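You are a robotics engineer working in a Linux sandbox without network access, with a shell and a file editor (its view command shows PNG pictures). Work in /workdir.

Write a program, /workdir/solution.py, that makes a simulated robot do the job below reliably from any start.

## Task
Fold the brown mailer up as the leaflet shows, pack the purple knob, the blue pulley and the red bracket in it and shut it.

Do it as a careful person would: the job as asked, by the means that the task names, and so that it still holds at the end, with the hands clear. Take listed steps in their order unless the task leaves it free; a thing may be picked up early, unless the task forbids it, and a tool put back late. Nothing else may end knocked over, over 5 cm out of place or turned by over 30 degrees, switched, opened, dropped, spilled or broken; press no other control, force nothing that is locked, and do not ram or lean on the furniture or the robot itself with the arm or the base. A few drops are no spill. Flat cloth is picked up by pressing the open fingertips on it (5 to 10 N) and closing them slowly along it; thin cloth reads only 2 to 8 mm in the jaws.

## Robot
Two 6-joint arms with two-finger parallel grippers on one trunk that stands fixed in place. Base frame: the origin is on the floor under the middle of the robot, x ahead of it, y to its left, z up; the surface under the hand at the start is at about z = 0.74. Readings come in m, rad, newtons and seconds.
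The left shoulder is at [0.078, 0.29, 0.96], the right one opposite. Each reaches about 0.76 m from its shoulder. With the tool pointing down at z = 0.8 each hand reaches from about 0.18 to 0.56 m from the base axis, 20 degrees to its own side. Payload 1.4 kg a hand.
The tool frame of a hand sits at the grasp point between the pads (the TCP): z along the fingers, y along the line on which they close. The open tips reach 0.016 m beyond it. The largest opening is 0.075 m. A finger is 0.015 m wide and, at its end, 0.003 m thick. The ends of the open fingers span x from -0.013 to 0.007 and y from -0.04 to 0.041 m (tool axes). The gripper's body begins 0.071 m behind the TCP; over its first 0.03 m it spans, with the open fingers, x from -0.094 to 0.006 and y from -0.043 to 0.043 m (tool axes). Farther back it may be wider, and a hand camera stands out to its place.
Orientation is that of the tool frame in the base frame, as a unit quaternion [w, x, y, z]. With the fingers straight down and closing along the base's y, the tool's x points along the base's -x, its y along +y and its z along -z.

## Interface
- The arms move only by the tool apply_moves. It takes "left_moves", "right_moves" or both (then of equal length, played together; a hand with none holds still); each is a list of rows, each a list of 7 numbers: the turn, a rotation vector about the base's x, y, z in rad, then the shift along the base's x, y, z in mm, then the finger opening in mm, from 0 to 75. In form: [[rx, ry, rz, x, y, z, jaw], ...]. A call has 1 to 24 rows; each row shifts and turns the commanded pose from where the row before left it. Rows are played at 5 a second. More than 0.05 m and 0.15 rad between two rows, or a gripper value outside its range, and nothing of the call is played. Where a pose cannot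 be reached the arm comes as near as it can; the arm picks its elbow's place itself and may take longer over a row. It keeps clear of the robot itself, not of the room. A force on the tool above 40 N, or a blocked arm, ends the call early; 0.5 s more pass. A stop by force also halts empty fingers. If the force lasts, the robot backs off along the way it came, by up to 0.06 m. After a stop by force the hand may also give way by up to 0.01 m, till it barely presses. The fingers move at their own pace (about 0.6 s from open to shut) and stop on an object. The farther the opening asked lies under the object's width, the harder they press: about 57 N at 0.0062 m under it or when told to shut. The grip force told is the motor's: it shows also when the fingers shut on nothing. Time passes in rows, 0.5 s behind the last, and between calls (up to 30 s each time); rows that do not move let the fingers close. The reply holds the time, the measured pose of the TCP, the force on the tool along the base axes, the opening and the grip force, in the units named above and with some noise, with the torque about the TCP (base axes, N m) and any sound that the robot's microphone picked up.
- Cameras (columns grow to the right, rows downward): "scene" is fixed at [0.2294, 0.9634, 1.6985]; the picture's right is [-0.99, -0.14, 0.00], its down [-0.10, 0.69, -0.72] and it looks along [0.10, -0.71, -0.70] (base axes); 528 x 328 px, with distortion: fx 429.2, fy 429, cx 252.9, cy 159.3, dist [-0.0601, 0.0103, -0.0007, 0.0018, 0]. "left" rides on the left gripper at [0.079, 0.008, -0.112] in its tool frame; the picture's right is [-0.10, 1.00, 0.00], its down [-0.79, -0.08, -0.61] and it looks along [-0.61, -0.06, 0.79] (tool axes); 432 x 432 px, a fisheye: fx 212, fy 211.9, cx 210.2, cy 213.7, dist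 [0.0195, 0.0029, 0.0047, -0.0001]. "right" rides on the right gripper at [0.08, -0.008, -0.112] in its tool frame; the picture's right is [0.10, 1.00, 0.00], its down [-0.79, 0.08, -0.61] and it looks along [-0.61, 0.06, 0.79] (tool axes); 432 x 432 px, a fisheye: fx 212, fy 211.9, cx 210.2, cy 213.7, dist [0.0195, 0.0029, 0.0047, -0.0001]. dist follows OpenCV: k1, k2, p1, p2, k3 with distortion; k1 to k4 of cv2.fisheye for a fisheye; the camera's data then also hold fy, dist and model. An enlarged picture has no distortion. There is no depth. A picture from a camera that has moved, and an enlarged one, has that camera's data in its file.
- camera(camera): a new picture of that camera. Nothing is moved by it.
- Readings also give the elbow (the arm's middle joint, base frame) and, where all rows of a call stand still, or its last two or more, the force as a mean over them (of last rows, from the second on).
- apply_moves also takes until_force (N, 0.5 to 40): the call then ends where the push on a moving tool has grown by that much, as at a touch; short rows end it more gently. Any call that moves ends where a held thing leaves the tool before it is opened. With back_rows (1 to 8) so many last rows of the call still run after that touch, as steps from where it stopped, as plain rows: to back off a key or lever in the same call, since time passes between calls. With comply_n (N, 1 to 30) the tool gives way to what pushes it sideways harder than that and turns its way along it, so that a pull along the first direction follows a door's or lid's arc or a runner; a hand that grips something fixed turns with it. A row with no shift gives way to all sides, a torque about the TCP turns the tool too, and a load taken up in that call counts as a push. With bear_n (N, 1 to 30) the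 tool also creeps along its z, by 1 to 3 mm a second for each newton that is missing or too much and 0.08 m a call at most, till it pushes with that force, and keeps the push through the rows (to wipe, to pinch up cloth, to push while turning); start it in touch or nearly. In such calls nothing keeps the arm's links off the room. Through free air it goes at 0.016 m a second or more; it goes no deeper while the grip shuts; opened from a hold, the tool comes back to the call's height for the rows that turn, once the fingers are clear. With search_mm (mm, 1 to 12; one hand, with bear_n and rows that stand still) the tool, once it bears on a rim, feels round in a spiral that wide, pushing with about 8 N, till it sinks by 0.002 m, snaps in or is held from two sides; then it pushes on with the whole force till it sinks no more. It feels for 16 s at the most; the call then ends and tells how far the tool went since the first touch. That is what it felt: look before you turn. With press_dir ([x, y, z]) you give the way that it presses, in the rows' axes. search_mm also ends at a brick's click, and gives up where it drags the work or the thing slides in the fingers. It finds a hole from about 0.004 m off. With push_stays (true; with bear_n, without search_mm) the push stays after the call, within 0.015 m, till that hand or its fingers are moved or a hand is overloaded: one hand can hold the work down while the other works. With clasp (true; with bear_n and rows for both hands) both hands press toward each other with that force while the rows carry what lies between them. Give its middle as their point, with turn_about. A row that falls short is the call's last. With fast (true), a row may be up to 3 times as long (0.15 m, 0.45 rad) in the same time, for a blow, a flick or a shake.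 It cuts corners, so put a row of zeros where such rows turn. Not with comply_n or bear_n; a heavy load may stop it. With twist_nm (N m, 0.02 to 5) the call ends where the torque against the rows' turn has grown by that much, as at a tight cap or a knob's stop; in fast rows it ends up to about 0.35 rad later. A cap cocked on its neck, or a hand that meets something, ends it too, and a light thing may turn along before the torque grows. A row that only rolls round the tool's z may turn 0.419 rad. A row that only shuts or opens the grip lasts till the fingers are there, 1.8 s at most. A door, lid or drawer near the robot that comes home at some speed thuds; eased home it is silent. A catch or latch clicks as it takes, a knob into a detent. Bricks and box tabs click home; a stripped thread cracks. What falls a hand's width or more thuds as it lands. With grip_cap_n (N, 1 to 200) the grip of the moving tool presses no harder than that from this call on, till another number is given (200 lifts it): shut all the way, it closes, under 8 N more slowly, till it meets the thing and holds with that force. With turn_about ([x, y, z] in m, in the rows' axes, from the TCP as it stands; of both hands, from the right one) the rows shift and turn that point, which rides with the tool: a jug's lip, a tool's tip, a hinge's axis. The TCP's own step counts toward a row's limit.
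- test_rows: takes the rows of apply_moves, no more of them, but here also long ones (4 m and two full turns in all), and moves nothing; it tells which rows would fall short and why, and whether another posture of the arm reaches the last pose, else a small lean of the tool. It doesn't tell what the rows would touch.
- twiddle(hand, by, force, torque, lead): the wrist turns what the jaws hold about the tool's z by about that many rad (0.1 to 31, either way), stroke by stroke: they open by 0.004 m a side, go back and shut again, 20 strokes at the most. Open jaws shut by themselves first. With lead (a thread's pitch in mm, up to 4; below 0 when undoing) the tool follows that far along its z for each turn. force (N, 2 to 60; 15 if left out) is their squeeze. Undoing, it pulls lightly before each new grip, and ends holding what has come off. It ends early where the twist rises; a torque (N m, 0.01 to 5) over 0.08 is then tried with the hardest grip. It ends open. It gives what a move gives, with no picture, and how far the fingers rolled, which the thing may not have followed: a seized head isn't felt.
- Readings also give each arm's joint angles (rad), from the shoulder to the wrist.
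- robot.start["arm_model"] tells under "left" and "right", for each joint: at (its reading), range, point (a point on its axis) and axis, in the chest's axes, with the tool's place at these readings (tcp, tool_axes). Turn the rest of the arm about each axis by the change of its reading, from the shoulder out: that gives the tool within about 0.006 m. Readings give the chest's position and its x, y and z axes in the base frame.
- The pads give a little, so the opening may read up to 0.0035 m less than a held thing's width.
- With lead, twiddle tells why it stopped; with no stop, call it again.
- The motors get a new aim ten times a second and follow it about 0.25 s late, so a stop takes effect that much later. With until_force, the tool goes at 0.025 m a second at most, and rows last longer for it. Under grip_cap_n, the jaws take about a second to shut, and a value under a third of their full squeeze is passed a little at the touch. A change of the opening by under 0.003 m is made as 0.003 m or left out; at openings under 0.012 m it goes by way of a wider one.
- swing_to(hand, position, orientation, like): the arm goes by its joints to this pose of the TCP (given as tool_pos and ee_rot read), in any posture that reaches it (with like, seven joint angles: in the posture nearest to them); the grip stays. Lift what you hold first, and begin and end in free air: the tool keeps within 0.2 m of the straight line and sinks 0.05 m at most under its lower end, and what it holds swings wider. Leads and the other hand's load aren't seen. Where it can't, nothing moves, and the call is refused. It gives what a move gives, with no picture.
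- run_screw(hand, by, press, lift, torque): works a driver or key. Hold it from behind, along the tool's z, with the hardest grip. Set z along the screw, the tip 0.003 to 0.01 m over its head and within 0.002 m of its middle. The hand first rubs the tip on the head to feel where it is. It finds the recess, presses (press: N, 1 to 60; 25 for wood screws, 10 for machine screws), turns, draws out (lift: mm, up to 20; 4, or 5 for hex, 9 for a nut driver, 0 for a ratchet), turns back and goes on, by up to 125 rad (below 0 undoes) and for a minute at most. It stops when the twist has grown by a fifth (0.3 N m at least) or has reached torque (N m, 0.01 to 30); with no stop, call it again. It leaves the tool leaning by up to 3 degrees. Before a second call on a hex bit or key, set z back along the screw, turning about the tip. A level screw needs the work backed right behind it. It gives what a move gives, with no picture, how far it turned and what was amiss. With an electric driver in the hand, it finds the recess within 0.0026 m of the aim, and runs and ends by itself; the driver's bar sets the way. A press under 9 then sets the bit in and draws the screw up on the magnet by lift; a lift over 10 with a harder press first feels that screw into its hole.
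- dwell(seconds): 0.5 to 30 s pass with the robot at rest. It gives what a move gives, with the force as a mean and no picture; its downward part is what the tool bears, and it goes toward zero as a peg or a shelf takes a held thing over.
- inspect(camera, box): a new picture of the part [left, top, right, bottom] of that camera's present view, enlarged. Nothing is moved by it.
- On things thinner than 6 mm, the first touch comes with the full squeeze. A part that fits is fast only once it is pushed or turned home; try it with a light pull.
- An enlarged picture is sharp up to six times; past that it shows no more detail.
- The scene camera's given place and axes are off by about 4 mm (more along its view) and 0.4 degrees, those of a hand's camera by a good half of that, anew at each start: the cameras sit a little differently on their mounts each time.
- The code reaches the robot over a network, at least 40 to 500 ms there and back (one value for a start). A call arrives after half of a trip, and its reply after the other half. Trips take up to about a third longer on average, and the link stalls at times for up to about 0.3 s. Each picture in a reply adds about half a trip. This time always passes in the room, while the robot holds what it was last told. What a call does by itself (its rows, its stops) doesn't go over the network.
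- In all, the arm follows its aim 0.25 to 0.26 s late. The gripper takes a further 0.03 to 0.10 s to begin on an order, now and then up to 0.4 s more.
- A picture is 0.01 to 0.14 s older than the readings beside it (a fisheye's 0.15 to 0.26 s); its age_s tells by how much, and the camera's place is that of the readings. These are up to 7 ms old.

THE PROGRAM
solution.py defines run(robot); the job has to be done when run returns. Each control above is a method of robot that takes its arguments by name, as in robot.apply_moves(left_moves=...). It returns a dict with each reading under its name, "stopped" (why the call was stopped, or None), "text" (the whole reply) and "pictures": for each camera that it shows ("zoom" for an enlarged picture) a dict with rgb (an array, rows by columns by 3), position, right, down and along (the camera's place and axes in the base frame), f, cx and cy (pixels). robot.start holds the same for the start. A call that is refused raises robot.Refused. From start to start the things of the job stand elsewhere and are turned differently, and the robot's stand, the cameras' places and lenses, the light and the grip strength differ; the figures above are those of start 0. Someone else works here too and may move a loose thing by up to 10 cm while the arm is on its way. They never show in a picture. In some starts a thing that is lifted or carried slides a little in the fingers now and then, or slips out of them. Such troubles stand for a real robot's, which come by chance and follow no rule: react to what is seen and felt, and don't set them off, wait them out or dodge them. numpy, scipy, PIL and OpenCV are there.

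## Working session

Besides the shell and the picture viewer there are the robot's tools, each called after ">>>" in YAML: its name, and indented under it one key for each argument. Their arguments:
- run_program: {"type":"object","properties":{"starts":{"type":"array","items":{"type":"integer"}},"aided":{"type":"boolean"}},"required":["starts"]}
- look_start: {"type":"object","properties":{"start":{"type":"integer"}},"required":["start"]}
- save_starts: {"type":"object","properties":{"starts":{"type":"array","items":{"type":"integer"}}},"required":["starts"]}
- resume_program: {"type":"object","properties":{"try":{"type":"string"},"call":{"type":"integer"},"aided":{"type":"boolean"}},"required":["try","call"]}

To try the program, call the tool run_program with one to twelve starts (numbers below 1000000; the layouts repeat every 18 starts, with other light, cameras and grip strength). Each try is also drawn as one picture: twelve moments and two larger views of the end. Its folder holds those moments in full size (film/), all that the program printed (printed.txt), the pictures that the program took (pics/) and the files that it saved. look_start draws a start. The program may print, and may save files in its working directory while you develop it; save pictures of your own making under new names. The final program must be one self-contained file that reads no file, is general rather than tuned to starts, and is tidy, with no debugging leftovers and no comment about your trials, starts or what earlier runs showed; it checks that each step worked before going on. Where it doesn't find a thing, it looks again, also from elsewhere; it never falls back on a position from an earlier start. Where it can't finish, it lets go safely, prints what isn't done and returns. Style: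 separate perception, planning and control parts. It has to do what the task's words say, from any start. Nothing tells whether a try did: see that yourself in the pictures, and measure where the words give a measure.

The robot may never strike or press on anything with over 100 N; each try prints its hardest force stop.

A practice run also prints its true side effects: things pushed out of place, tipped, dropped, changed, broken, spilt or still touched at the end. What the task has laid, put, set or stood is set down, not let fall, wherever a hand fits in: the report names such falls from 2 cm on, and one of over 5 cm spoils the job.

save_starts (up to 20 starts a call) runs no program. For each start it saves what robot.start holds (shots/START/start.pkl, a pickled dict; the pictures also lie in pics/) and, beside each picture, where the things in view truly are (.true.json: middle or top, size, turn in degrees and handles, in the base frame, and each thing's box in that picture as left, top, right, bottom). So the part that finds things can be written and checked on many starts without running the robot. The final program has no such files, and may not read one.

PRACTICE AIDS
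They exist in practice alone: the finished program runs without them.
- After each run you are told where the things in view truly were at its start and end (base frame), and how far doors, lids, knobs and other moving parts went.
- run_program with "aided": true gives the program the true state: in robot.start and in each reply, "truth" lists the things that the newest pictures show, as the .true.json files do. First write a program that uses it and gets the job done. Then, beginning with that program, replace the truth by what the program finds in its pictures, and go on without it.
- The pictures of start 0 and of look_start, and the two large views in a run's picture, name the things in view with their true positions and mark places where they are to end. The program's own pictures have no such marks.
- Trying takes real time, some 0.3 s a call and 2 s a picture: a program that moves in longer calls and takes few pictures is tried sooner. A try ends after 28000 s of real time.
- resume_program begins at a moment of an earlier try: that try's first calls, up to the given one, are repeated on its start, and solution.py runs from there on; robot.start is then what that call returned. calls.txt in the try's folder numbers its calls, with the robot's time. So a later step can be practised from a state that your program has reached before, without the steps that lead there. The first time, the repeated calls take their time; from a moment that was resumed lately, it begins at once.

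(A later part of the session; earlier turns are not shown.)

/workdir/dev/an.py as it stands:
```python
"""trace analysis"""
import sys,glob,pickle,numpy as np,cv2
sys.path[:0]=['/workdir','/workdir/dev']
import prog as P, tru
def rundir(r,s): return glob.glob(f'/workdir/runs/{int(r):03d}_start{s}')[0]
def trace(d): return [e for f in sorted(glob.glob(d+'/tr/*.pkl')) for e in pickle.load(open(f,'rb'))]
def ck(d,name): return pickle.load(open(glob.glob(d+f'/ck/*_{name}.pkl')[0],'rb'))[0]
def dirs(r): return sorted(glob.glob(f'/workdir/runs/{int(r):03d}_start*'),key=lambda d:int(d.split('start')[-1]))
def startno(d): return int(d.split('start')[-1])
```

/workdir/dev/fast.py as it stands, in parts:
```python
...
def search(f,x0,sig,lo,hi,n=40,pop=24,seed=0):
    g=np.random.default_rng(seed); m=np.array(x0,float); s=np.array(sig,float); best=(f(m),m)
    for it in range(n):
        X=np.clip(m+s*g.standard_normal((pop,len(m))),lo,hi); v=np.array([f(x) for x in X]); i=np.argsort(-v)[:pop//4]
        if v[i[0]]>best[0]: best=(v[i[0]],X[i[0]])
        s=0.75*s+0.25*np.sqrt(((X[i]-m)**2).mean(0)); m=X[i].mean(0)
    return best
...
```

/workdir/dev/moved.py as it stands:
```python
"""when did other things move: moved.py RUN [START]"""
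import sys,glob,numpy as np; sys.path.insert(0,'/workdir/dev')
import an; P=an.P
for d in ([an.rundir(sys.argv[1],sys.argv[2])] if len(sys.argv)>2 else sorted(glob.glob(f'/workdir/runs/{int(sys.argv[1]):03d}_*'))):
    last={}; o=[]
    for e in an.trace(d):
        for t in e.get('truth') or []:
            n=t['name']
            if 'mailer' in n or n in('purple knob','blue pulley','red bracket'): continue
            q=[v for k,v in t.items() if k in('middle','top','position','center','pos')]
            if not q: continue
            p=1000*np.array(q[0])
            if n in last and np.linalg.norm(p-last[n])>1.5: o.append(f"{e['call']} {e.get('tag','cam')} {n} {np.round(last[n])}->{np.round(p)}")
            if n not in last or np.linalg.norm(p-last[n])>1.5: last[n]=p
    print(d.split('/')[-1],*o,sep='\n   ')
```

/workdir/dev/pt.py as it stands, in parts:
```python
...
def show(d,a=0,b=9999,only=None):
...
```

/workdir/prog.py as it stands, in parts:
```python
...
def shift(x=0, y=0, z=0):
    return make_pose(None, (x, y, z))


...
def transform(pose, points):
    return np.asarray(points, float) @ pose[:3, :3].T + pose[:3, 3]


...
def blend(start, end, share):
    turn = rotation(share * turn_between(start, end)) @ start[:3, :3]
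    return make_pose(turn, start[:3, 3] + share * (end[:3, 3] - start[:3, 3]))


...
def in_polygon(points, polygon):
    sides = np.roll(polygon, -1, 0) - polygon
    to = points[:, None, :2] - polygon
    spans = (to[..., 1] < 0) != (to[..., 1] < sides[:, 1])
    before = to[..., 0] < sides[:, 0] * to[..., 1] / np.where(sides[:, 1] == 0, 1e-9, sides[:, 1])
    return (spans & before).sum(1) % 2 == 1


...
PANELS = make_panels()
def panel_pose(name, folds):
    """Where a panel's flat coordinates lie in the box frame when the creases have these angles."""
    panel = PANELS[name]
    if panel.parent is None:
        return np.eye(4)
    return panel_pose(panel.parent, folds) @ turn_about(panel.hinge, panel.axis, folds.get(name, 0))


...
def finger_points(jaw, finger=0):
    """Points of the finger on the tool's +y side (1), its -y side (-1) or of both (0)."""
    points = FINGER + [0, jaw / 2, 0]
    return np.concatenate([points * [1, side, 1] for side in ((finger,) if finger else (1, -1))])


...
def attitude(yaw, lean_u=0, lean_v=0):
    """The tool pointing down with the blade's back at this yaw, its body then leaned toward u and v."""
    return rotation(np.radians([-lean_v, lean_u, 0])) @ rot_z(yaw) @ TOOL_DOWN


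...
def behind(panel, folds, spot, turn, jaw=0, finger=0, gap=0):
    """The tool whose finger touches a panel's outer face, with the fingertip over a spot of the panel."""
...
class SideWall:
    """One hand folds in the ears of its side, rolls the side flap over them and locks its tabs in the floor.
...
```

```bash
cd /workdir && sed -i "s/k in('middle','top','position','center','pos')/k in('centre',)/" dev/moved.py && python3 dev/moved.py 73; sed -n 1,140p src/2_models.py
```

```text
073_start139456
   42 search_part:1572 spacer tube [ 356. -350.  763.]->[ 356. -402.  763.]
   43 cam spacer tube [ 356. -402.  763.]->[ 356. -350.  763.]
   43 cam spacer tube [ 356. -350.  763.]->[ 356. -402.  763.]
   44 cam spacer tube [ 356. -402.  763.]->[ 356. -350.  763.]
   44 cam spacer tube [ 356. -350.  763.]->[ 356. -402.  763.]
   47 pick:2060 spacer tube [ 356. -402.  763.]->[ 356. -350.  763.]
   57 put_aside:2120 spacer tube [ 356. -350.  763.]->[ 356. -402.  763.]
   59 set_down:2092 spacer tube [ 356. -402.  763.]->[ 356. -350.  763.]
   59 set_down:2092 spacer tube [ 356. -350.  763.]->[ 356. -402.  763.]
   61 set_down:2096 spacer tube [ 356. -402.  763.]->[ 356. -350.  763.]
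   61 set_down:2096 spacer tube [ 356. -350.  763.]->[ 356. -402.  763.]
   62 cam spacer tube [ 356. -402.  763.]->[ 356. -350.  763.]
   62 cam spacer tube [ 356. -350.  763.]->[ 356. -402.  763.]
   84 cam spacer tube [ 356. -402.  763.]->[ 356. -350.  763.]
   84 cam spacer tube [ 356. -350.  763.]->[ 356. -402.  763.]
   86 grip:2078 spacer tube [ 356. -402.  763.]->[ 356. -350.  763.]
   93 put_aside:2120 spacer tube [ 356. -350.  763.]->[ 356. -402.  763.]
   95 set_down:2092 spacer tube [ 356. -402.  763.]->[ 356. -350.  763.]
   95 set_down:2092 spacer tube [ 356. -350.  763.]->[ 356. -402.  763.]
   97 set_down:2096 spacer tube [ 356. -402.  763.]->[ 356. -350.  763.]
   97 set_down:2096 spacer tube [ 356. -350.  763.]->[ 356. -402.  763.]
   98 cam spacer tube [ 356. -402.  763.]->[ 356. -350.  763.]
   98 cam spacer tube [ 356. -350.  763.]->[ 356. -402.  763.]
   98 making room spacer tube [ 356. -402.  763.]->[ 356. -350.  763.]
   98 making room spacer tube [ 356. -350.  763.]->[ 356. -402.  763.]
   332 pick:2060 spacer tube [ 356. -402.  763.]->[ 356. -350.  763.]
073_start158851
073_start248038
   52 cam spacer tube [ 356. -452.  763.]->[ 356. -400.  763.]
   79 put_aside:2120 spacer tube [ 356. -400.  763.]->[ 356. -452.  763.]
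   81 set_down:2092 spacer tube [ 356. -452.  763.]->[ 356. -400.  763.]
   81 set_down:2092 spacer tube [ 356. -400.  763.]->[ 356. -452.  763.]
   83 set_down:2096 spacer tube [ 356. -452.  763.]->[ 356. -400.  763.]
   83 set_down:2096 spacer tube [ 356. -400.  763.]->[ 356. -452.  763.]
   84 cam spacer tube [ 356. -452.  763.]->[ 356. -400.  763.]
   84 cam spacer tube [ 356. -400.  763.]->[ 356. -452.  763.]
   84 making room spacer tube [ 356. -452.  763.]->[ 356. -400.  763.]
   84 making room spacer tube [ 356. -400.  763.]->[ 356. -452.  763.]
   366 search_part:1572 spacer tube [ 356. -452.  763.]->[ 356. -400.  763.]
   366 search_part:1572 spacer tube [ 356. -400.  763.]->[ 356. -452.  763.]
   367 cam spacer tube [ 356. -452.  763.]->[ 356. -400.  763.]
   367 cam spacer tube [ 356. -400.  763.]->[ 356. -452.  763.]
   368 cam spacer tube [ 356. -452.  763.]->[ 356. -400.  763.]
   368 cam spacer tube [ 356. -400.  763.]->[ 356. -452.  763.]
   373 pick:2060 spacer tube [ 356. -452.  763.]->[ 356. -400.  763.]
073_start301257
   61 put_aside:2120 spacer tube [ 406. -400.  763.]->[ 406. -452.  763.]
   63 set_down:2092 spacer tube [ 406. -452.  763.]->[ 406. -400.  763.]
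   63 set_down:2092 spacer tube [ 406. -400.  763.]->[ 406. -452.  763.]
   65 set_down:2096 spacer tube [ 406. -452.  763.]->[ 406. -400.  763.]
   65 set_down:2096 spacer tube [ 406. -400.  763.]->[ 406. -452.  763.]
   66 cam spacer tube [ 406. -452.  763.]->[ 406. -400.  763.]
   66 cam spacer tube [ 406. -400.  763.]->[ 406. -452.  763.]
   66 making room spacer tube [ 406. -452.  763.]->[ 406. -400.  763.]
   66 making room spacer tube [ 406. -400.  763.]->[ 406. -452.  763.]
   332 grip:2078 spacer tube [ 406. -452.  763.]->[ 406. -400.  763.]
073_start448177
   61 put_aside:2120 spacer tube [ 456. -450.  763.]->[ 456. -502.  763.]
   63 set_down:2092 spacer tube [ 456. -502.  763.]->[ 456. -450.  763.]
   63 set_down:2092 spacer tube [ 456. -450.  763.]->[ 456. -502.  763.]
   65 set_down:2096 spacer tube [ 456. -502.  763.]->[ 456. -450.  763.]
   285 put_in:2139 crank [ 456. -360.  766.]->[ 459. -361.  766.]
   344 pick:2060 spacer tube [ 456. -450.  763.]->[ 456. -503.  763.]
   345 cam spacer tube [ 456. -503.  763.]->[ 456. -451.  763.]
   345 cam spacer tube [ 456. -451.  763.]->[ 456. -503.  763.]
   347 grip:2078 spacer tube [ 456. -503.  763.]->[ 456. -451.  763.]
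   347 grip:2078 spacer tube [ 456. -451.  763.]->[ 456. -503.  763.]
   349 grip:2079 spacer tube [ 456. -503.  763.]->[ 456. -451.  763.]
   349 grip:2079 spacer tube [ 456. -451.  763.]->[ 456. -503.  763.]
   351 grip:2083 spacer tube [ 456. -503.  763.]->[ 456. -451.  763.]
   351 grip:2083 spacer tube [ 456. -451.  763.]->[ 456. -503.  763.]
073_start530601
   81 put_aside:2120 spacer tube [570. -66. 763.]->[ 607. -103.  763.]
   81 put_aside:2120 spacer tube [ 607. -103.  763.]->[570. -66. 763.]
   83 set_down:2092 spacer tube [570. -66. 763.]->[ 607. -103.  763.]
   83 set_down:2092 spacer tube [ 607. -103.  763.]->[570. -66. 763.]
   85 set_down:2096 spacer tube [570. -66. 763.]->[ 607. -103.  763.]
   85 set_down:2096 spacer tube [ 607. -103.  763.]->[570. -66. 763.]
   86 cam spacer tube [570. -66. 763.]->[ 607. -103.  763.]
   86 cam spacer tube [ 607. -103.  763.]->[570. -66. 763.]
   86 making room spacer tube [570. -66. 763.]->[ 607. -103.  763.]
   86 making room spacer tube [ 607. -103.  763.]->[570. -66. 763.]
073_start557447
   65 set_down:2096 spacer tube [ 406. -550.  763.]->[ 406. -602.  763.]
   66 cam spacer tube [ 406. -602.  763.]->[ 406. -550.  763.]
   66 cam spacer tube [ 406. -550.  763.]->[ 406. -602.  763.]
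   337 pick:2060 spacer tube [ 406. -602.  763.]->[ 406. -550.  763.]
073_start584798
   1 cam spacer tube [ 406. -452.  763.]->[ 406. -400.  763.]
   2 cam spacer tube [ 406. -400.  763.]->[ 406. -452.  763.]
   2 cam spacer tube [ 406. -452.  763.]->[ 406. -400.  763.]
073_start671817
073_start74798
   63 set_down:2092 spacer tube [ 356. -450.  763.]->[ 356. -502.  763.]
   65 set_down:2096 spacer tube [ 356. -502.  763.]->[ 356. -450.  763.]
073_start768998
073_start898035
   81 put_aside:2120 spacer tube [570. -66. 763.]->[ 607. -103.  763.]
   81 put_aside:2120 spacer tube [ 607. -103.  763.]->[570. -66. 763.]
   83 set_down:2092 spacer tube [570. -66. 763.]->[ 607. -103.  763.]
   83 set_down:2092 spacer tube [ 607. -103.  763.]->[570. -66. 763.]
   85 set_down:2096 spacer tube [570. -66. 763.]->[ 607. -103.  763.]
   85 set_down:2096 spacer tube [ 607. -103.  763.]->[570. -66. 763.]
   86 cam spacer tube [570. -66. 763.]->[ 607. -103.  763.]
   86 cam spacer tube [ 607. -103.  763.]->[570. -66. 763.]
   86 making room spacer tube [570. -66. 763.]->[ 607. -103.  763.]
   86 making room spacer tube [ 607. -103.  763.]->[570. -66. 763.]
   228 fold_ear:1797 crank [506.  -3. 766.]->[519.   5. 765.]
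   233 fold_ear:1806 crank [519.   5. 765.]->[516.   4. 765.]
   240 fold_ear:1797 crank [516.   4. 765.]->[525.   5. 765.]
   245 fold_ear:1806 crank [525.   5. 765.]->[522.   6. 765.]
   252 fold_ear:1797 crank gear [595.   7. 783.]->[597.   8. 783.]
   252 fold_ear:1797 gear holder [575. -20. 747.]->[577. -19. 747.]
   281 fold_ear:1797 crank [522.   6. 765.]->[531.   7. 765.]
   281 fold_ear:1797 spool pinion [546.  57. 774.]->[549.  60. 774.]
   281 fold_ear:1797 crank gear [597.   8. 783.]->[598.  10. 783.]
   281 fold_ear:1797 gear holder [577. -19. 747.]->[577. -17. 747.]
   281 fold_ear:1797 spacer tube [570. -66. 763.]->[571. -62. 764.]
   286 fold_ear:1806 crank [531.   7. 765.]->[526.   8. 765.]
   310 nudge_back:1951 spacer tube [571. -62. 764.]->[571. -64. 763.]
   421 pick:2060 bearing plate [ 523. -141.  744.]->[ 517. -146.  744.]
   485 pick:2060 spacer tube [571. -64. 763.]->[ 607. -101.  763.]
   485 pick:2060 spacer tube [ 607. -101.  763.]->[571. -64. 763.]
   486 cam spacer tube [571. -64. 763.]->[ 607. -101.  763.]
   486 cam spacer tube [ 607. -101.  763.]->[571. -64. 763.]
   488 grip:2078 spacer tube [571. -64. 763.]->[ 607. -101.  763.]
   488 grip:2078 spacer tube [ 607. -101.  763.]->[571. -64. 763.]
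   490 grip:2079 spacer tube [571. -64. 763.]->[ 607. -101.  763.]
   490 grip:2079 spacer tube [ 607. -101.  763.]->[571. -64. 763.]
   492 grip:2083 spacer tube [571. -64. 763.]->[ 607. -101.  763.]
   492 grip:2083 spacer tube [ 607. -101.  763.]->[571. -64. 763.]
# ======================================================================================
# Models: the mailer, the parts, the hand and the arm
# ======================================================================================

CARD = 2.8
BACK_U, LID_U, TUCK_U = 61.5, 119.0, 238.6
WALL_V, WING_V, INNER_V = 95.0, 87.0, 163.0
WALL_HEIGHT = 61.0

Panel = namedtuple("Panel", "parent hinge axis outline")


def make_panels():
    """The blank's panels as they lie flat. Those on the right end in '_r'."""
    notch = [(-120 + 10.5 * sind(a), 10.5 * cosd(a)) for a in range(0, 181, 30)]
    corner = [(269 + 22 * sind(a), -60.7 - 22 * cosd(a)) for a in np.linspace(0, 90, 5)]
    tuck = [(TUCK_U, -82.7)] + corner
    ear = [(64.8, 95), (117.3, 95), (115.3, 127.8), (101.7, 152.5), (68.7, 152.5), (64.8, 148.5)]
    inner = [(58.7, 163), (56, 219), (44, 219), (42, 222.3), (22.7, 222.3), (21, 219)]
    wing = [(122, 87.3), (231.7, 87.3), (215, 136), (172.7, 136), (157.7, 128.5), (144.3, 120),
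            (134.3, 112), (127.7, 103.5), (123.7, 95)]
    middle = {
        "floor": (None, (0, 0), (0, 0), [(-61.5, -98.2), (61.5, -98.2), (61.5, 98.2), (-61.5, 98.2)]),
        "front": ("floor", (-BACK_U, 0), (0, 1),
                  [(-61.5, -95.3), (-61.5, 95.3), (-120, 95.3)] + notch + [(-120, -95.3)]),
        "back": ("floor", (BACK_U, 0), (0, -1), [(61.5, -95.3), (119.2, -95.3), (119.2, 95.3), (61.5, 95.3)]),
        "lid": ("back", (LID_U, 0), (0, -1), [(119.2, -87.3), (238.6, -87.3), (238.6, 87.3), (119.2, 87.3)]),
        "tuck": ("lid", (TUCK_U, 0), (0, -1), tuck + [(u, -v) for u, v in tuck[::-1]]),
    }
    left = {
        "back_ear": ("back", WALL_V, ear),
        "front_ear": ("front", WALL_V, [(-u - 0.3, v) for u, v in ear[::-1]]),
        "outer": ("floor", 98.3, [(-61.5, 98.2), (61.5, 98.2), (63, 103.5), (63, 156.4), (-63, 156.4), (-63, 103.5)]),
        "top": ("outer", 156.4, [(-58.7, 156.4), (58.7, 156.4), (58.7, 163), (-58.7, 163)]),
        "inner": ("top", INNER_V, inner + [(-u, v) for u, v in inner[::-1]]),
        "wing": ("lid", WING_V, wing),
    }
    table = dict(middle)
    for name, (parent, v, outline) in left.items():
        table[name] = (parent, (0, v), (1, 0), outline)
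        table[name + "_r"] = (parent if parent in middle else parent + "_r", (0, -v), (-1, 0),
                              [(u, -w) for u, w in outline[::-1]])
    return {name: Panel(parent, np.array([*hinge, CARD / 2]), np.array([*axis, 0.0]), np.array(outline, float))
            for name, (parent, hinge, axis, outline) in table.items()}


PANELS = make_panels()


def panel_pose(name, folds):
    """Where a panel's flat coordinates lie in the box frame when the creases have these angles."""
    panel = PANELS[name]
    if panel.parent is None:
        return np.eye(4)
    return panel_pose(panel.parent, folds) @ turn_about(panel.hinge, panel.axis, folds.get(name, 0))


def lineage(name):
    """The creases that move a panel."""
    return [] if PANELS[name].parent is None else [name] + lineage(PANELS[name].parent)


@dataclass
class Box:
    """The mailer's pose in the base frame and the angles of its creases."""
    pose: np.ndarray
    folds: dict = field(default_factory=dict)

    def __getitem__(self, crease):
        return self.folds.get(crease, 0.0)

    def panel(self, name):
        return self.pose @ panel_pose(name, self.folds)

    def folded(self, **angles):
        return Box(self.pose, {**self.folds, **angles})

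    def placed(self, pose):
        return Box(pose, self.folds)


def prism(outline, low, high):
    return np.array([(x, y, z) for x, y in outline for z in (low, high)], float)


def disc(radius, low, high):
    return prism([(radius * cosd(a), radius * sind(a)) for a in range(0, 360, 20)], low, high)


# hues: the part's range on a circle of 180; hull: its corners as it lies on the table;
# grips: the tool's turns about the part at which the pads meet parallel faces, each with the distance
# ahead of the part's middle (None: any turn, at the middle); slot: its place in the box.
Part = namedtuple("Part", "name hues hull grips slot")
PART_HEIGHT, PART_RADIUS = 20.0, 30.0
PARTS = (
    Part("purple knob", (119, 148), np.vstack([disc(22, 0, 10), disc(9, 10, 20)]), None, (4, -3)),
    Part("blue pulley", (99, 118), disc(21, 0, 20), None, (-19, -44)),
    Part("red bracket", (168, 186), prism([(-22, -22), (22, -22), (22, -14), (-14, 22), (-22, 22)], 0, 20),
         ((0, -18), (90, -18), (180, 18), (270, 18)), (-20, 44)),
)

TIP = 16.0
TOOL_DOWN = np.diag([-1.0, 1.0, -1.0])


def make_finger():
    """Points on the faces of one finger in tool axes; y = 0 is its pad."""
    stations = [-41, -30, -20, -10, 0, 8, 16]
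    depths = np.arange(16, -41, -2.0)
    backs = np.interp(depths, stations, [-70, -52, -42, -32, -23, -15, -7])
    thicknesses = np.interp(depths, stations, [22, 18, 13, 9, 5.5, 4, 2.5])
    return np.array([(x, y, z) for z, back, thickness in zip(depths, backs, thicknesses)
                     for x in np.linspace(back, 5, 6) for y in (0, thickness)])


FINGER = make_finger()


def finger_points(jaw, finger=0):
    """Points of the finger on the tool's +y side (1), its -y side (-1) or of both (0)."""
    points = FINGER + [0, jaw / 2, 0]
    return np.concatenate([points * [1, side, 1] for side in ((finger,) if finger else (1, -1))])


def hand_points(jaw):
    """Points on the fingers, the gripper's body, the wrist and the camera in tool axes."""
    half = max(46, 36 + jaw / 2)
    body = prism(itertools.product((-96, -60, -26, 8), (-half, 0, half)), -96, -61)
    wrist = np.vstack([disc(32, low, low + 35)[::3] for low in (-145, -200)]) + [-44, 0, 0]
    camera = prism(itertools.product((66, 98), (-24, 24)), -138, -100)
    return np.vstack([finger_points(jaw)[::7], body, wrist, camera])


class Kinematics:
    """The six working joints of one arm, as its readings give them."""

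    JOINTS = [0, 1, 3, 4, 5, 6]
    STRAIGHTEST_ELBOW = np.radians(26)

    def __init__(self, model, chest):
```

```bash
cd /workdir && sed -i "s/if 'mailer' in n or/if 'mailer' in n or 'spacer' in n or/" dev/moved.py && cat > /tmp/ear.py <<'E'
import sys; sys.path[:0]=['/workdir','/workdir/dev']
import prog as P, numpy as np
from scipy.spatial import cKDTree
np.set_printoptions(precision=0,suppress=True,linewidth=200)
def cloud(name,folds):
    o=P.PANELS[name].outline; g=np.array([(u,v,0) for u in np.arange(o[:,0].min(),o[:,0].max()+.1,1.5) for v in np.arange(o[:,1].min(),o[:,1].max()+.1,1.5)])
    g=g[P.in_polygon(g,o)]; return P.transform(P.panel_pose(name,folds),np.vstack([g,g+[0,0,2.8]]))
keys=np.array(P.SideWall.EAR_ATTITUDES['back_ear'],float); spot=(P.BACK_U+30,P.WALL_V+42)
def tool(back,a): return P.behind('back_ear',dict(back=back,back_ear=a),spot,P.attitude(*(np.interp(a,keys[:,0],keys[:,k]) for k in (1,2,3))))
if __name__=='__main__':
  for back in (68,80,86):
    for ear in (0,-20,-35,-50):
        f=tool(back,ear-20); folds=dict(back=back,back_ear=ear); tr={n:cKDTree(cloud(n,folds)) for n in('back_ear','wing')}
        A,B=P.shift(-60,45,25)@f,P.shift(0,40,5)@f
        out=[]
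        for X,Y in((A,B),(B,f)):
            ds=[[tr[n].query(P.transform(P.blend(X,Y,s),P.finger_points(0)))[0].min() for n in tr] for s in np.linspace(0,1,13)]
            out.append(np.min(ds,0))
        print(back,ear,'tip',P.transform(f,[0,0,16]),'low',P.transform(f,P.finger_points(0))[:,2].min().round(),out, 'eartip',P.transform(P.panel_pose('back_ear',folds),[[101.7,152.5,0],[68.7,152.5,0]]).ravel())
E
python3 /tmp/ear.py
```

```text
68 0 tip [105. 126.  17.] low 11.0 [array([12., 63.]), array([12., 41.])] eartip [ 78. 152.  38.  65. 152.   8.]
68 -20 tip [114. 111.  13.] low 6.0 [array([ 0., 51.]), array([ 8., 38.])] eartip [ 96. 149.  31.  84. 149.   0.]
68 -35 tip [120.  93.  11.] low 3.0 [array([ 0., 36.]), array([ 9., 31.])] eartip [108. 141.  26.  96. 141.  -5.]
68 -50 tip [125.  61.   9.] low 1.0 [array([ 0., 10.]), array([ 8., 28.])] eartip [118. 131.  22. 106. 131.  -9.]
80 0 tip [ 96. 128.  27.] low 21.0 [array([14., 60.]), array([14., 42.])] eartip [ 70. 152.  41.  64. 152.   8.]
80 -20 tip [108. 113.  24.] low 18.0 [array([ 3., 48.]), array([13., 39.])] eartip [ 89. 149.  37.  83. 149.   5.]
80 -35 tip [114.  98.  23.] low 16.0 [array([ 0., 35.]), array([ 9., 35.])] eartip [102. 141.  35.  96. 141.   3.]
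80 -50 tip [119.  69.  23.] low 15.0 [array([ 0., 11.]), array([ 8., 34.])] eartip [113. 131.  33. 107. 131.   1.]
86 0 tip [ 90. 129.  30.] low 24.0 [array([16., 59.]), array([14., 42.])] eartip [ 66. 152.  41.  63. 152.   8.]
86 -20 tip [104. 114.  29.] low 23.0 [array([ 6., 46.]), array([14., 40.])] eartip [ 85. 149.  40.  83. 149.   7.]
86 -35 tip [111.  99.  29.] low 22.0 [array([ 1., 34.]), array([ 9., 37.])] eartip [ 98. 141.  39.  96. 141.   6.]
86 -50 tip [117.  69.  29.] low 21.0 [array([0., 9.]), array([ 9., 38.])] eartip [109. 131.  38. 107. 131.   5.]
```

```bash
cd /workdir && cat > dev/tags.py <<'E'
"""lines of the trace that match a pattern, for all starts of runs: tags.py PATTERN RUN... (env K=creases, N=max lines per start)"""
import sys,glob,io,re,os,contextlib; sys.path.insert(0,'/workdir/dev')
import pt
from multiprocessing import Pool
def one(d):
    f=io.StringIO()
    with contextlib.redirect_stdout(f): pt.show(d,only=os.environ.get('K','').split(','))
    s=int(d.split('start')[1]); L=[l for l in f.getvalue().splitlines() if re.search(sys.argv[1],l)][:int(os.environ.get('N',99))]
    return '\n'.join(f"{d.split('/')[-1][:3]}:{s}(L{s%18}) {l[:int(os.environ.get('W',170))]}" for l in L)
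for o in Pool(2).map(one,[d for r in sys.argv[2:] for d in sorted(glob.glob(f'/workdir/runs/{int(r):03d}_*'))]):
    if o: print(o)
E
N=1 W=150 python3 dev/tags.py 'fold_front:17(22|2[0-9]) .*\|L.*w[12]\.\d \|R.*w[12]\.\d' 68 73 ; N=1 W=110 python3 dev/tags.py 'LOOK hold_mailer' 68 73
```

```text
073:139456(L10) 164 226s fold_front:1721 T(410,130,-3) d[15,5,7,-4,0,-3] F86/90 B87/84 L-1 wR-1/6 o4/0 fe-5/0 be-10/-15 |L e17,-2,7 r4 w2.7 |R e6,8,16 r4 w2.1
073:158851(L1) 150 190s fold_front:1721 T(401,8,-2) d[6,8,2,0,1,-2] F86/90 B86 wR2/6 |L e6,1,0 r3 w2.1 |R e0,1,0 r1 w2.1
073:248038(L16) 153 205s fold_front:1721 T(403,0,2) d[8,0,1,0,0,2] F88 B86 w1/-2 beR-19/-23 |L e0,0,1 r1 w2.2 |R e5,-1,0 r2 w2.4
073:301257(L9) 132 183s fold_front:1721 T(393,15,2) d[-2,15,0,0,0,2] F87 B86 w0/4 |L e4,1,1 r2 w2.0 |R e9,12,17 r4 w2.4
073:448177(L13) 132 219s fold_front:1721 T(406,-105,2) d[11,0,2,1,0,2] F87 B86 w1 |L e1,-2,4 r1 w2.1 |R e10,1,3 r3 w2.7
073:557447(L5) 153 189s fold_front:1721 T(395,-25,-3) d[0,-10,3,0,2,-3] F85/90 B87 wR0/7 be-14 |L e5,-1,0 r3 w2.2 |R e0,-1,-1 r1 w1.9
073:671817(L3) 140 194s fold_front:1721 T(418,22,-2) d[23,-3,0,0,0,-2] F87/90 B85 wR2 be-14/-17 |L e9,-5,7 r3 w2.7 |R e2,-1,1 r1 w2.0
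073:74798(L8) 132 175s fold_front:1721 T(397,23,-2) d[2,3,3,0,2,-2] F86/90 B86 wR1 be-14 |L e7,-1,1 r3 w2.2 |R e1,1,2 r1 w1.9
073:768998(L2) 186 246s fold_front:1721 T(397,-32,1) d[2,3,15,-6,0,1] F88 B84 wR2/-1 t4/0 be-8 |L e3,1,3 r2 w2.0 |R e4,11,25 r6 w2.0
073:898035(L15) 210 284s fold_front:1721 T(409,176,-10) d[14,-2,7,-4,0,-4] F86/90 B86 wR-3 o4/0 fe-5/0 |L e13,2,2 r5 w2.3 |R e4,6,14 r3 w2.1
068:36(L0) 160 205s LOOK hold_mailer:1895 T(392,6,0) d[-9,11,9,4,0,1] w-4/5 fit 125 0.83
068:40(L4) 142 218s LOOK hold_mailer:1895 T(401,22,-2) d[2,13,0,0,0,0] fit 144 0.92
068:41(L5) 160 221s LOOK hold_mailer:1895 T(404,-39,-1) d[6,-11,0,0,0,0] L-0/-8 be-13/-26 fit 162 0.82
068:42(L6) 157 193s LOOK hold_mailer:1895 T(404,70,-2) d[6,4,0,0,0,0] be-14/-20 fit 152 0.93
068:43(L7) 157 226s LOOK hold_mailer:1895 T(411,-96,1) d[10,-6,1,0,0,0] fit 149 0.97
068:47(L11) 157 261s LOOK hold_mailer:1895 T(397,-98,3) d[-4,-8,1,1,0,1] fit 169 0.90
068:48(L12) 139 221s LOOK hold_mailer:1895 T(409,-86,2) d[8,-12,1,0,0,0] fit 178 0.93
068:49(L13) 139 205s LOOK hold_mailer:1895 T(408,-91,8) d[4,22,4,2,0,1] w-5/0 fit 162 0.88
068:52(L16) 160 231s LOOK hold_mailer:1895 T(401,2,1) d[2,10,0,0,0,0] fit 174 0.92
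068:53(L17) 157 202s LOOK hold_mailer:1895 T(401,-113,2) d[1,12,2,1,0,0] fit 180 0.93
073:139456(L10) 171 234s LOOK hold_mailer:1928 T(410,131,-2) d[2,-6,6,-3,0,-1] be-10/-16 fit 131 0.77
073:158851(L1) 157 197s LOOK hold_mailer:1928 T(400,8,-2) d[4,3,0,0,0,-1] fit 159 0.94
073:248038(L16) 160 212s LOOK hold_mailer:1928 T(404,0,1) d[6,3,0,0,0,0] fit 150 0.92
073:301257(L9) 139 190s LOOK hold_mailer:1928 T(394,15,1) d[-9,6,0,0,0,0] be-12/-21 beR-12/-21 fit 171 0.84
073:448177(L13) 139 227s LOOK hold_mailer:1928 T(407,-105,2) d[5,4,1,0,0,0] fit 165 0.84
073:557447(L5) 160 196s LOOK hold_mailer:1928 T(394,-24,-2) d[0,-14,0,0,0,0] fit 127 0.88
073:671817(L3) 147 202s LOOK hold_mailer:1928 T(419,22,-2) d[19,-5,0,0,0,-1] fit 143 0.94
073:74798(L8) 139 182s LOOK hold_mailer:1928 T(395,26,-2) d[1,-2,0,0,0,-1] fit 143 0.98
073:768998(L2) 193 253s LOOK hold_mailer:1928 T(397,-32,1) d[-4,-20,13,-6,0,-1] fit 113 0.74
073:898035(L15) 217 290s LOOK hold_mailer:1928 T(410,177,-9) d[4,-11,6,-3,0,0] fit 177 0.88
```

```bash
cd /workdir && cat dev/lk.py | head -40; sed -n 1,235p src/3_perception.py
```

```text
"""overlay of looks: lk.py RUN:START:CALL ... (yellow = belief, magenta = truth put in the belief's frame)"""
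import sys; sys.path.insert(0,'/workdir/dev')
import an,tru,pt,numpy as np; P=an.P
def looks(d):
    raws=[]
    for e,m,tb in pt.truths(d):
        if e['kind']=='raw': raws.append(e)
        elif e['kind']=='look':
            pics=[P.Picture(r['data'],e['hands'][n]['camera']) for n,r in zip(e['eyes'],raws[-len(e['eyes']):])]
            yield e,pics,tb
if __name__=='__main__':
    ims=[]
    for a in sys.argv[1:]:
        r,s,c=map(int,a.split(':'))
        for e,pics,tb in looks(an.rundir(r,s)):
            if e['call']==c:
                bel=P.Box(*e['box'])
                for p in pics: ims.append(tru.overlay(P,p,[bel],2,a)[400:864,150:750])
    tru.sheet(ims,min(len(ims),3))
# ======================================================================================
# Perception
# ======================================================================================

CARD_COLOUR = np.array([1.22, 1.0, 0.73])
PLAINLY_MORE = 8
ONE_SIGHTING, SEVERAL_SIGHTINGS = 0.25, 0.85


def ramp(values, zero, one):
    return np.clip((values - zero) / (one - zero), 0, 1)


def given_pose(data):
    """A camera's pose as the picture's data state it."""
    axes = np.stack([data["right"], data["down"], data["along"]], 1)
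    return make_pose(nearest_rotation(axes), 1000 * np.array(data["position"]))


def grey_gains(data):
    """The gains that make the grey wrist, at the foot of a hand camera's picture, come out grey."""
    rows, columns = data["rgb"].shape[:2]
    wrist = data["rgb"][int(0.81 * rows):int(0.98 * rows), int(0.43 * columns):int(0.57 * columns)].mean((0, 1)) + 1
    return np.clip(wrist[1] / wrist, 0.75, 1.33)


def balanced(rgb, gains):
    """Takes the camera's colour cast out, roughly by these gains and finely by the card in view; glare stays as it is."""
    rough, value = np.float32(rgb * gains), rgb.max(2)
    hue, saturation, _ = cv2.split(cv2.cvtColor(rough, cv2.COLOR_RGB2HSV))
    card = rough[(np.abs(hue - 33) < 10) & (saturation > 0.2) & (value > 90) & (value < 245)]
    if len(card) > 1500:
        gains = gains * np.clip(CARD_COLOUR / np.median(card / card[:, 1:2], 0), 0.88, 1.13)
    return np.float32(rgb * (1 + (gains - 1) * ramp(value, 252, 235)[..., None]))


class Picture:
    """One camera picture with its lens, its pose and what its colours show."""

    def __init__(self, data, pose=None, gains=1.0):
        self.pose = given_pose(data) if pose is None else pose
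        self.focal = np.array([data["f"], data["fy"]])
        self.centre = np.array([data["cx"], data["cy"]])
        self.distortion = np.array(data["dist"], float)
        self.fisheye = data["model"] == "fisheye"
        self.rgb = balanced(cv2.GaussianBlur(data["rgb"].astype(np.float32), (0, 0), 0.7), gains)
        hue, self.saturation, self.value = cv2.split(cv2.cvtColor(self.rgb, cv2.COLOR_RGB2HSV))
        self.hue = hue / 2
        glaring_card = self.coloured(10, 33, 0.13) * ramp(self.value, 240, 252)
        self.card = np.maximum(self.coloured(7, 26, 0.24) * ramp(self.value, 28, 40), glaring_card)
        self.mat = self.coloured(38, 92, 0.14) * ramp(self.value, 18, 28)
        pale = ramp(self.saturation, 0.22, 0.17) * ramp(self.value, 115, 135) * (1 - glaring_card)
        self.background = np.maximum(self.mat, pale)
        self.evidence = cv2.resize(self.card - self.background, None, fx=0.25, fy=0.25, interpolation=cv2.INTER_AREA)

    def coloured(self, low, high, saturation):
        away = np.abs((self.hue - (low + high) / 2 + 90) % 180 - 90) - (high - low) / 2
        return ramp(away, 2, -2) * ramp(self.saturation, saturation - 0.03, saturation + 0.03)

    def _pixels(self, seen):
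        k = self.distortion
        if self.fisheye:
            radius = np.maximum(np.hypot(seen[..., 0], seen[..., 1]), 1e-9)
            angle = np.arctan2(radius, seen[..., 2])
            square = np.minimum(angle, 1.5) ** 2
            bent = angle * (1 + square * (k[0] + square * (k[1] + square * (k[2] + square * k[3]))))
            return seen[..., :2] * (bent / radius)[..., None] * self.focal + self.centre
        x, y = np.moveaxis(seen[..., :2] / np.maximum(seen[..., 2:], 1e-6), -1, 0)
        square = x * x + y * y
        gain = 1 + square * (k[0] + square * (k[1] + square * k[4]))
        bent = [x * gain + 2 * k[2] * x * y + k[3] * (square + 2 * x * x),
                y * gain + 2 * k[3] * x * y + k[2] * (square + 2 * y * y)]
        return np.stack(bent, -1) * self.focal + self.centre

    def project(self, points):
        return self._pixels(transform(inverse(self.pose), points))

    def on_plane(self, pixel, height):
        """The point at this height that a pixel shows, or None if the pixel looks above it."""
        plain = guess = (np.asarray(pixel, float) - self.centre) / self.focal
        for _ in range(6):
            angle = max(np.linalg.norm(guess), 1e-9)
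            ray = np.r_[guess * np.sin(angle) / angle, np.cos(angle)] if self.fisheye else np.r_[guess, 1]
            guess = guess + plain - (self._pixels(ray) - self.centre) / self.focal
        ray = self.pose[:3, :3] @ ray
        return self.pose[:3, 3] + ray * (height - self.pose[2, 3]) / ray[2] if ray[2] < -0.1 else None

    @staticmethod
    def sample(image, pixels):
        return cv2.remap(image, pixels.astype(np.float32), None, cv2.INTER_LINEAR, borderMode=cv2.BORDER_CONSTANT)

    def cover(self, loops, scale=1.0):
        """The mask of the pixels that these polygons cover."""
        mask = np.zeros([int(round(size * scale)) for size in self.hue.shape], np.uint8)
        pixels = np.clip((self.project(np.concatenate(loops)) + 0.5) * scale - 0.5, -2000, 2000)
        for polygon in np.split(np.int32(pixels * 8), np.cumsum([len(loop) for loop in loops])[:-1]):
            cv2.fillPoly(mask, [polygon], 1, shift=3)
        return mask

    def blobs(self, part):
        """The convex hulls of the patches that have a part's colour and lie on the mat or on card."""
        def on_ground(hull):
            rim = np.linspace(hull, np.roll(hull, 1, 0), 4).reshape(-1, 2)
            return self.sample(ground, (rim + 5 * unit(rim - rim.mean(0)))[None]).mean() > 0.4

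        ground = np.maximum(self.mat, self.card)
        mask = np.uint8(self.coloured(*part.hues, 0.3) * ramp(self.value, 28, 40) > 0.5)
        mask = cv2.erode(mask, cv2.getStructuringElement(cv2.MORPH_CROSS, (3, 3)))
        contours, _ = cv2.findContours(mask, cv2.RETR_EXTERNAL, cv2.CHAIN_APPROX_SIMPLE)
        hulls = [cv2.convexHull(contour).reshape(-1, 2).astype(np.float32) for contour in contours]
        return [hull for hull in hulls if cv2.contourArea(hull) > 15 and on_ground(hull)]


class Outline:
    """Points along the edges of the mailer's panels, for matching it with pictures."""

    def __init__(self, spacing=7, loop_spacing=30):
        points, normals, owners, self.loops = [], [], [], {}
        for index, (name, panel) in enumerate(PANELS.items()):
            loop = []
            for start, end in zip(panel.outline, np.roll(panel.outline, -1, 0)):
                length, along = np.linalg.norm(end - start), unit(end - start)
                loop += list(np.linspace(start, end, int(length / loop_spacing) + 2)[:-1])
                count = int(round((length - 3) / spacing)) if length > 8 else 0
                for distance in 1.5 + (length - 3) * (np.arange(count) + 0.5) / max(count, 1):
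                    points.append([*(start + along * distance), CARD / 2])
                    normals.append([along[1], -along[0], 0])
                    owners.append(index)
            self.loops[name] = np.c_[loop, np.full(len(loop), CARD / 2)]
        self.points, self.normals, self.owners = np.array(points), np.array(normals), np.array(owners)

    def polygons(self, box):
        return [transform(box.panel(name), loop) for name, loop in self.loops.items()]

    def edges(self, box):
        """The points, their outward directions and their panels' normals in the base frame."""
        frames = np.array([box.panel(name) for name in PANELS])[self.owners]
        turned = [np.einsum("nij,nj->ni", frames[:, :3, :3], local) for local in (self.points, self.normals)]
        return turned[0] + frames[:, :3, 3], turned[1], frames[:, :3, 2]


OUTLINE = Outline()

# Spreads of a box's pose: shifts along, then turns about the base's x, y and z.
ON_TABLE = (12, 12, 1, 0.6, 0.6, 5)
SLIGHTLY_RAISED = (15, 15, 5, 3, 4, 6)
IN_THE_AIR = (20, 20, 15, 8, 8, 8)
UNCALIBRATED = (80, 80, 60, 10, 10, 15)

Sighting = namedtuple("Sighting", "box hits agreement")


def match_edges(picture, box, reach):
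    """Looks across the box's silhouette for the border between card and background.

    Returns the points' indices, their places, the pixels found, the directions of search and
    for how many other points the picture plainly shows no border.
    """
    points, outward, faces = OUTLINE.edges(box)
    pixels = picture.project(points)
    along = unit(picture.project(points + np.cross(faces, outward)) - pixels)
    across = np.stack([along[:, 1], -along[:, 0]], 1)
    across *= np.sign(np.sum(across * (picture.project(points + outward) - pixels), 1))[:, None]
    outer_face = np.sign(np.sum(across * (picture.project(points + faces) - pixels), 1))
    points = points + faces * outer_face[:, None] * CARD / 2
    pixels = picture.project(points)

    def strip(image, offsets, chosen=slice(None)):
        return picture.sample(image, pixels[chosen, None] + across[chosen, None] * offsets[None, :, None])

    in_view = np.all((pixels > 4) & (pixels < np.array(picture.hue.shape[::-1]) - 5), 1)
    rim = np.flatnonzero(in_view & ~strip(picture.cover(OUTLINE.polygons(box)), np.array([2.5, 4.5, 7])).any(1))
    if not len(rim):
        return rim, points[rim], pixels[rim], across[rim], 0
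    margin = 16
    offsets = np.arange(-2 * reach - margin, 2 * reach + margin + 1) / 2
    card, background, rgb = (strip(image, offsets, rim) for image in (picture.card, picture.background, picture.rgb))

    def window(profile, first, last):
        return np.stack([profile[:, margin + k:profile.shape[1] - margin + k] for k in range(first, last + 1)])

    contrast = np.linalg.norm(window(rgb, 2, 2)[0] - window(rgb, -2, -2)[0], axis=-1)
    inside = (window(card, -16, -3).max(0) > 0.6) & (window(background, -9, -4).mean(0) < 0.35)
    outside = window(background, 4, 9).mean(0) > 0.55
    offsets = offsets[margin:-margin]
    merit = contrast * inside * outside * np.exp(-0.5 * (offsets / reach) ** 2)
    best, rows = np.clip(merit.argmax(1), 1, len(offsets) - 2), np.arange(len(rim))
    before, peak, after = (contrast[rows, best + k] for k in (-1, 0, 1))
    offset = offsets[best] + 0.5 * np.clip(0.5 * (before - after) / np.minimum(before - 2 * peak + after, -1e-6), -1, 1)
    hit = merit[rows, best] > 6
    plain = np.maximum(card.mean(1), background.mean(1)) > 0.85
    chosen = rim[hit]
    return chosen, points[chosen], pixels[chosen] + across[chosen] * offset[hit, None], across[chosen], np.sum(plain & ~hit)


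def fit_box(pictures, guess, pose_spread=ON_TABLE, fold_spreads=None, reaches=(24, 16, 11, 7, 5, 3, 3)):
    """Fits the box's pose and the named creases to its silhouettes, starting from a guess."""
    fold_spreads = fold_spreads or {}
    spreads = np.r_[pose_spread, list(fold_spreads.values())]
    moves = {crease: np.array([crease in lineage(name) for name in PANELS]) for crease in fold_spreads}
    change, box, hits, misses = np.zeros(len(spreads)), guess, 0, 0
    for reach in reaches:
        rows, errors, misses = [np.zeros((0, len(spreads)))], [np.zeros(0)], 0
        for picture in pictures:
            chosen, points, found, across, missed = match_edges(picture, box, reach)
            pixels = picture.project(points)
            slope = np.stack([np.sum(across * (picture.project(points + step) - pixels), 1) for step in np.eye(3)], 1)
            columns = [slope, np.radians(np.cross(points - box.pose[:3, 3], slope))]
            for crease, moved in moves.items():
                frame, panel = box.panel(crease), PANELS[crease]
                swing = np.cross(frame[:3, :3] @ panel.axis, points - transform(frame, panel.hinge))
                columns.append(np.radians(np.sum(swing * slope, 1) * moved[OUTLINE.owners[chosen]])[:, None])
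            rows.append(np.hstack(columns))
            errors.append(np.sum(across * (found - pixels), 1))
            misses += missed
        rows, errors, step = np.vstack(rows), np.concatenate(errors), np.zeros(len(spreads))
        noise = 1.5 + 0.5 * reach
        for round_ in range(4):
            weights = 1 / (1 + ((errors - rows @ step) / ((0.25 if round_ else 1) * reach)) ** 2) / noise ** 2
            step = np.linalg.solve(rows.T @ (rows * weights[:, None]) + np.diag(spreads ** -2.0),
                                   rows.T @ (weights * errors) - change / spreads ** 2)
        change = change + step
        pose = make_pose(rotation(np.radians(step[3:6])) @ box.pose[:3, :3], box.pose[:3, 3] + step[:3])
        box = Box(pose, {**box.folds, **{crease: box[crease] + angle for crease, angle in zip(moves, step[6:])}})
        hits = np.sum(np.abs(errors - rows @ step) < 2)
        misses += len(errors) - hits
    return Sighting(box, int(hits), hits / max(hits + misses, 1))


def card_score(pictures, polygons):
    """How much more card than background these polygons cover, in blocks of 4 by 4 pixels."""
    return sum(float(np.sum(picture.evidence * picture.cover(polygons, 0.25))) for picture in pictures)


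def search_box(pictures, guess, spans, steps):
```

```bash
cd /workdir && sed -n 235,290p src/3_perception.py; sed -i 's/pics=\[P.Picture(r\[.data.\],e\[.hands.\]\[n\]\[.camera.\])/pics=[P.Picture(r["data"],e["hands"][n]["camera"],gains(d,n))/; s/^def looks(d):/import glob,pickle,functools\n@functools.lru_cache(None)\ndef gains(d,n):\n    job=pickle.load(open(sorted(glob.glob(d+"\/ck\/*.pkl"))[0],"rb"))[0]; return getattr(job.bench.hands[n=="right"],"gains",1.0)\ndef looks(d):/' dev/lk.py; python3 dev/lk.py 73:768998:159 73:768998:162 73:768998:180 && echo ok;  N=3 W=30 python3 dev/tags.py zzz 73; python3 dev/tags.py 'LOOK (fork_front|fold_front)' 73 | awk '{print $1,$5,$7,$(NF-1),$NF}' | column -t
```

```text
def search_box(pictures, guess, spans, steps):
    """Tries a grid of shifts and turns on the table; returns the box that covers the most card."""
    polygons = OUTLINE.polygons(guess)
    grids = [np.arange(-(span // step), span // step + 1) * step for span, step in zip(spans, steps)]
    motions = [shift(x, y) @ turn_about(guess.pose[:3, 3], (0, 0, 1), yaw) for x, y, yaw in itertools.product(*grids)]
    best = max(motions, key=lambda motion: card_score(pictures, [transform(motion, loop) for loop in polygons]))
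    return guess.placed(best @ guess.pose)


def convincing(sighting, hits=45):
    return sighting.hits >= hits and sighting.agreement >= 0.62


def merit_of(sighting):
    return sighting.hits * sighting.agreement


def scan_folds(pictures, box, creases):
    """Swings one crease after another through its range, and keeps the angles that plainly cover more card."""
    def score(option):
        return card_score(pictures, OUTLINE.polygons(option))

    for _ in range(3):
        before = box
        for crease in creases:
            best = max((box.folded(**{crease: angle}) for angle in range(-40 if "ear" in crease else 0, 151, 10)), key=score)
            if score(best) > score(box) + PLAINLY_MORE * len(pictures):
                box = best
        if box is before:
            break
    return box


def refit_box(pictures, guess, pose_spread, creases, unsure):
    """Fits the box round a guess from several starts; on the table, the unsure creases may have any angle."""
    fold_spreads = {crease: 12 if crease in unsure else 5 for crease in creases}
    free = unsure if pose_spread == ON_TABLE else []

    def best(starts):
        return max((fit_box(pictures, start, pose_spread, fold_spreads) for start in starts), key=merit_of)

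    steps = [sign * spread * axis for spread, axis in zip(pose_spread, np.eye(3)) if spread > 5 for sign in (1, -1)]
    starts = [guess] + [guess.placed(shift(*step) @ guess.pose) for step in steps]
    starts += [guess.folded(**{crease: guess[crease] + angle}) for crease in unsure for angle in (12, -12)]
    sighting = best(starts + [scan_folds(pictures, guess, free)])
    for _ in range(2):
        if not convincing(sighting):
            guess = scan_folds(pictures, search_box(pictures, guess, (120, 120, 30), (20, 20, 10)), free)
            sighting = best([sighting.box, guess])
    scanned = scan_folds(pictures, sighting.box, free)
    return sighting if scanned is sighting.box else best([scanned])


def part_support(picture, blobs, part, pose):
    """How well a picture bears out a part at this pose: up to 1, and below 0 where the patch is a larger thing's."""
    model = cv2.convexHull(picture.project(transform(pose, part.hull)).astype(np.float32)).reshape(-1, 2)
okbash: column: command not found
```

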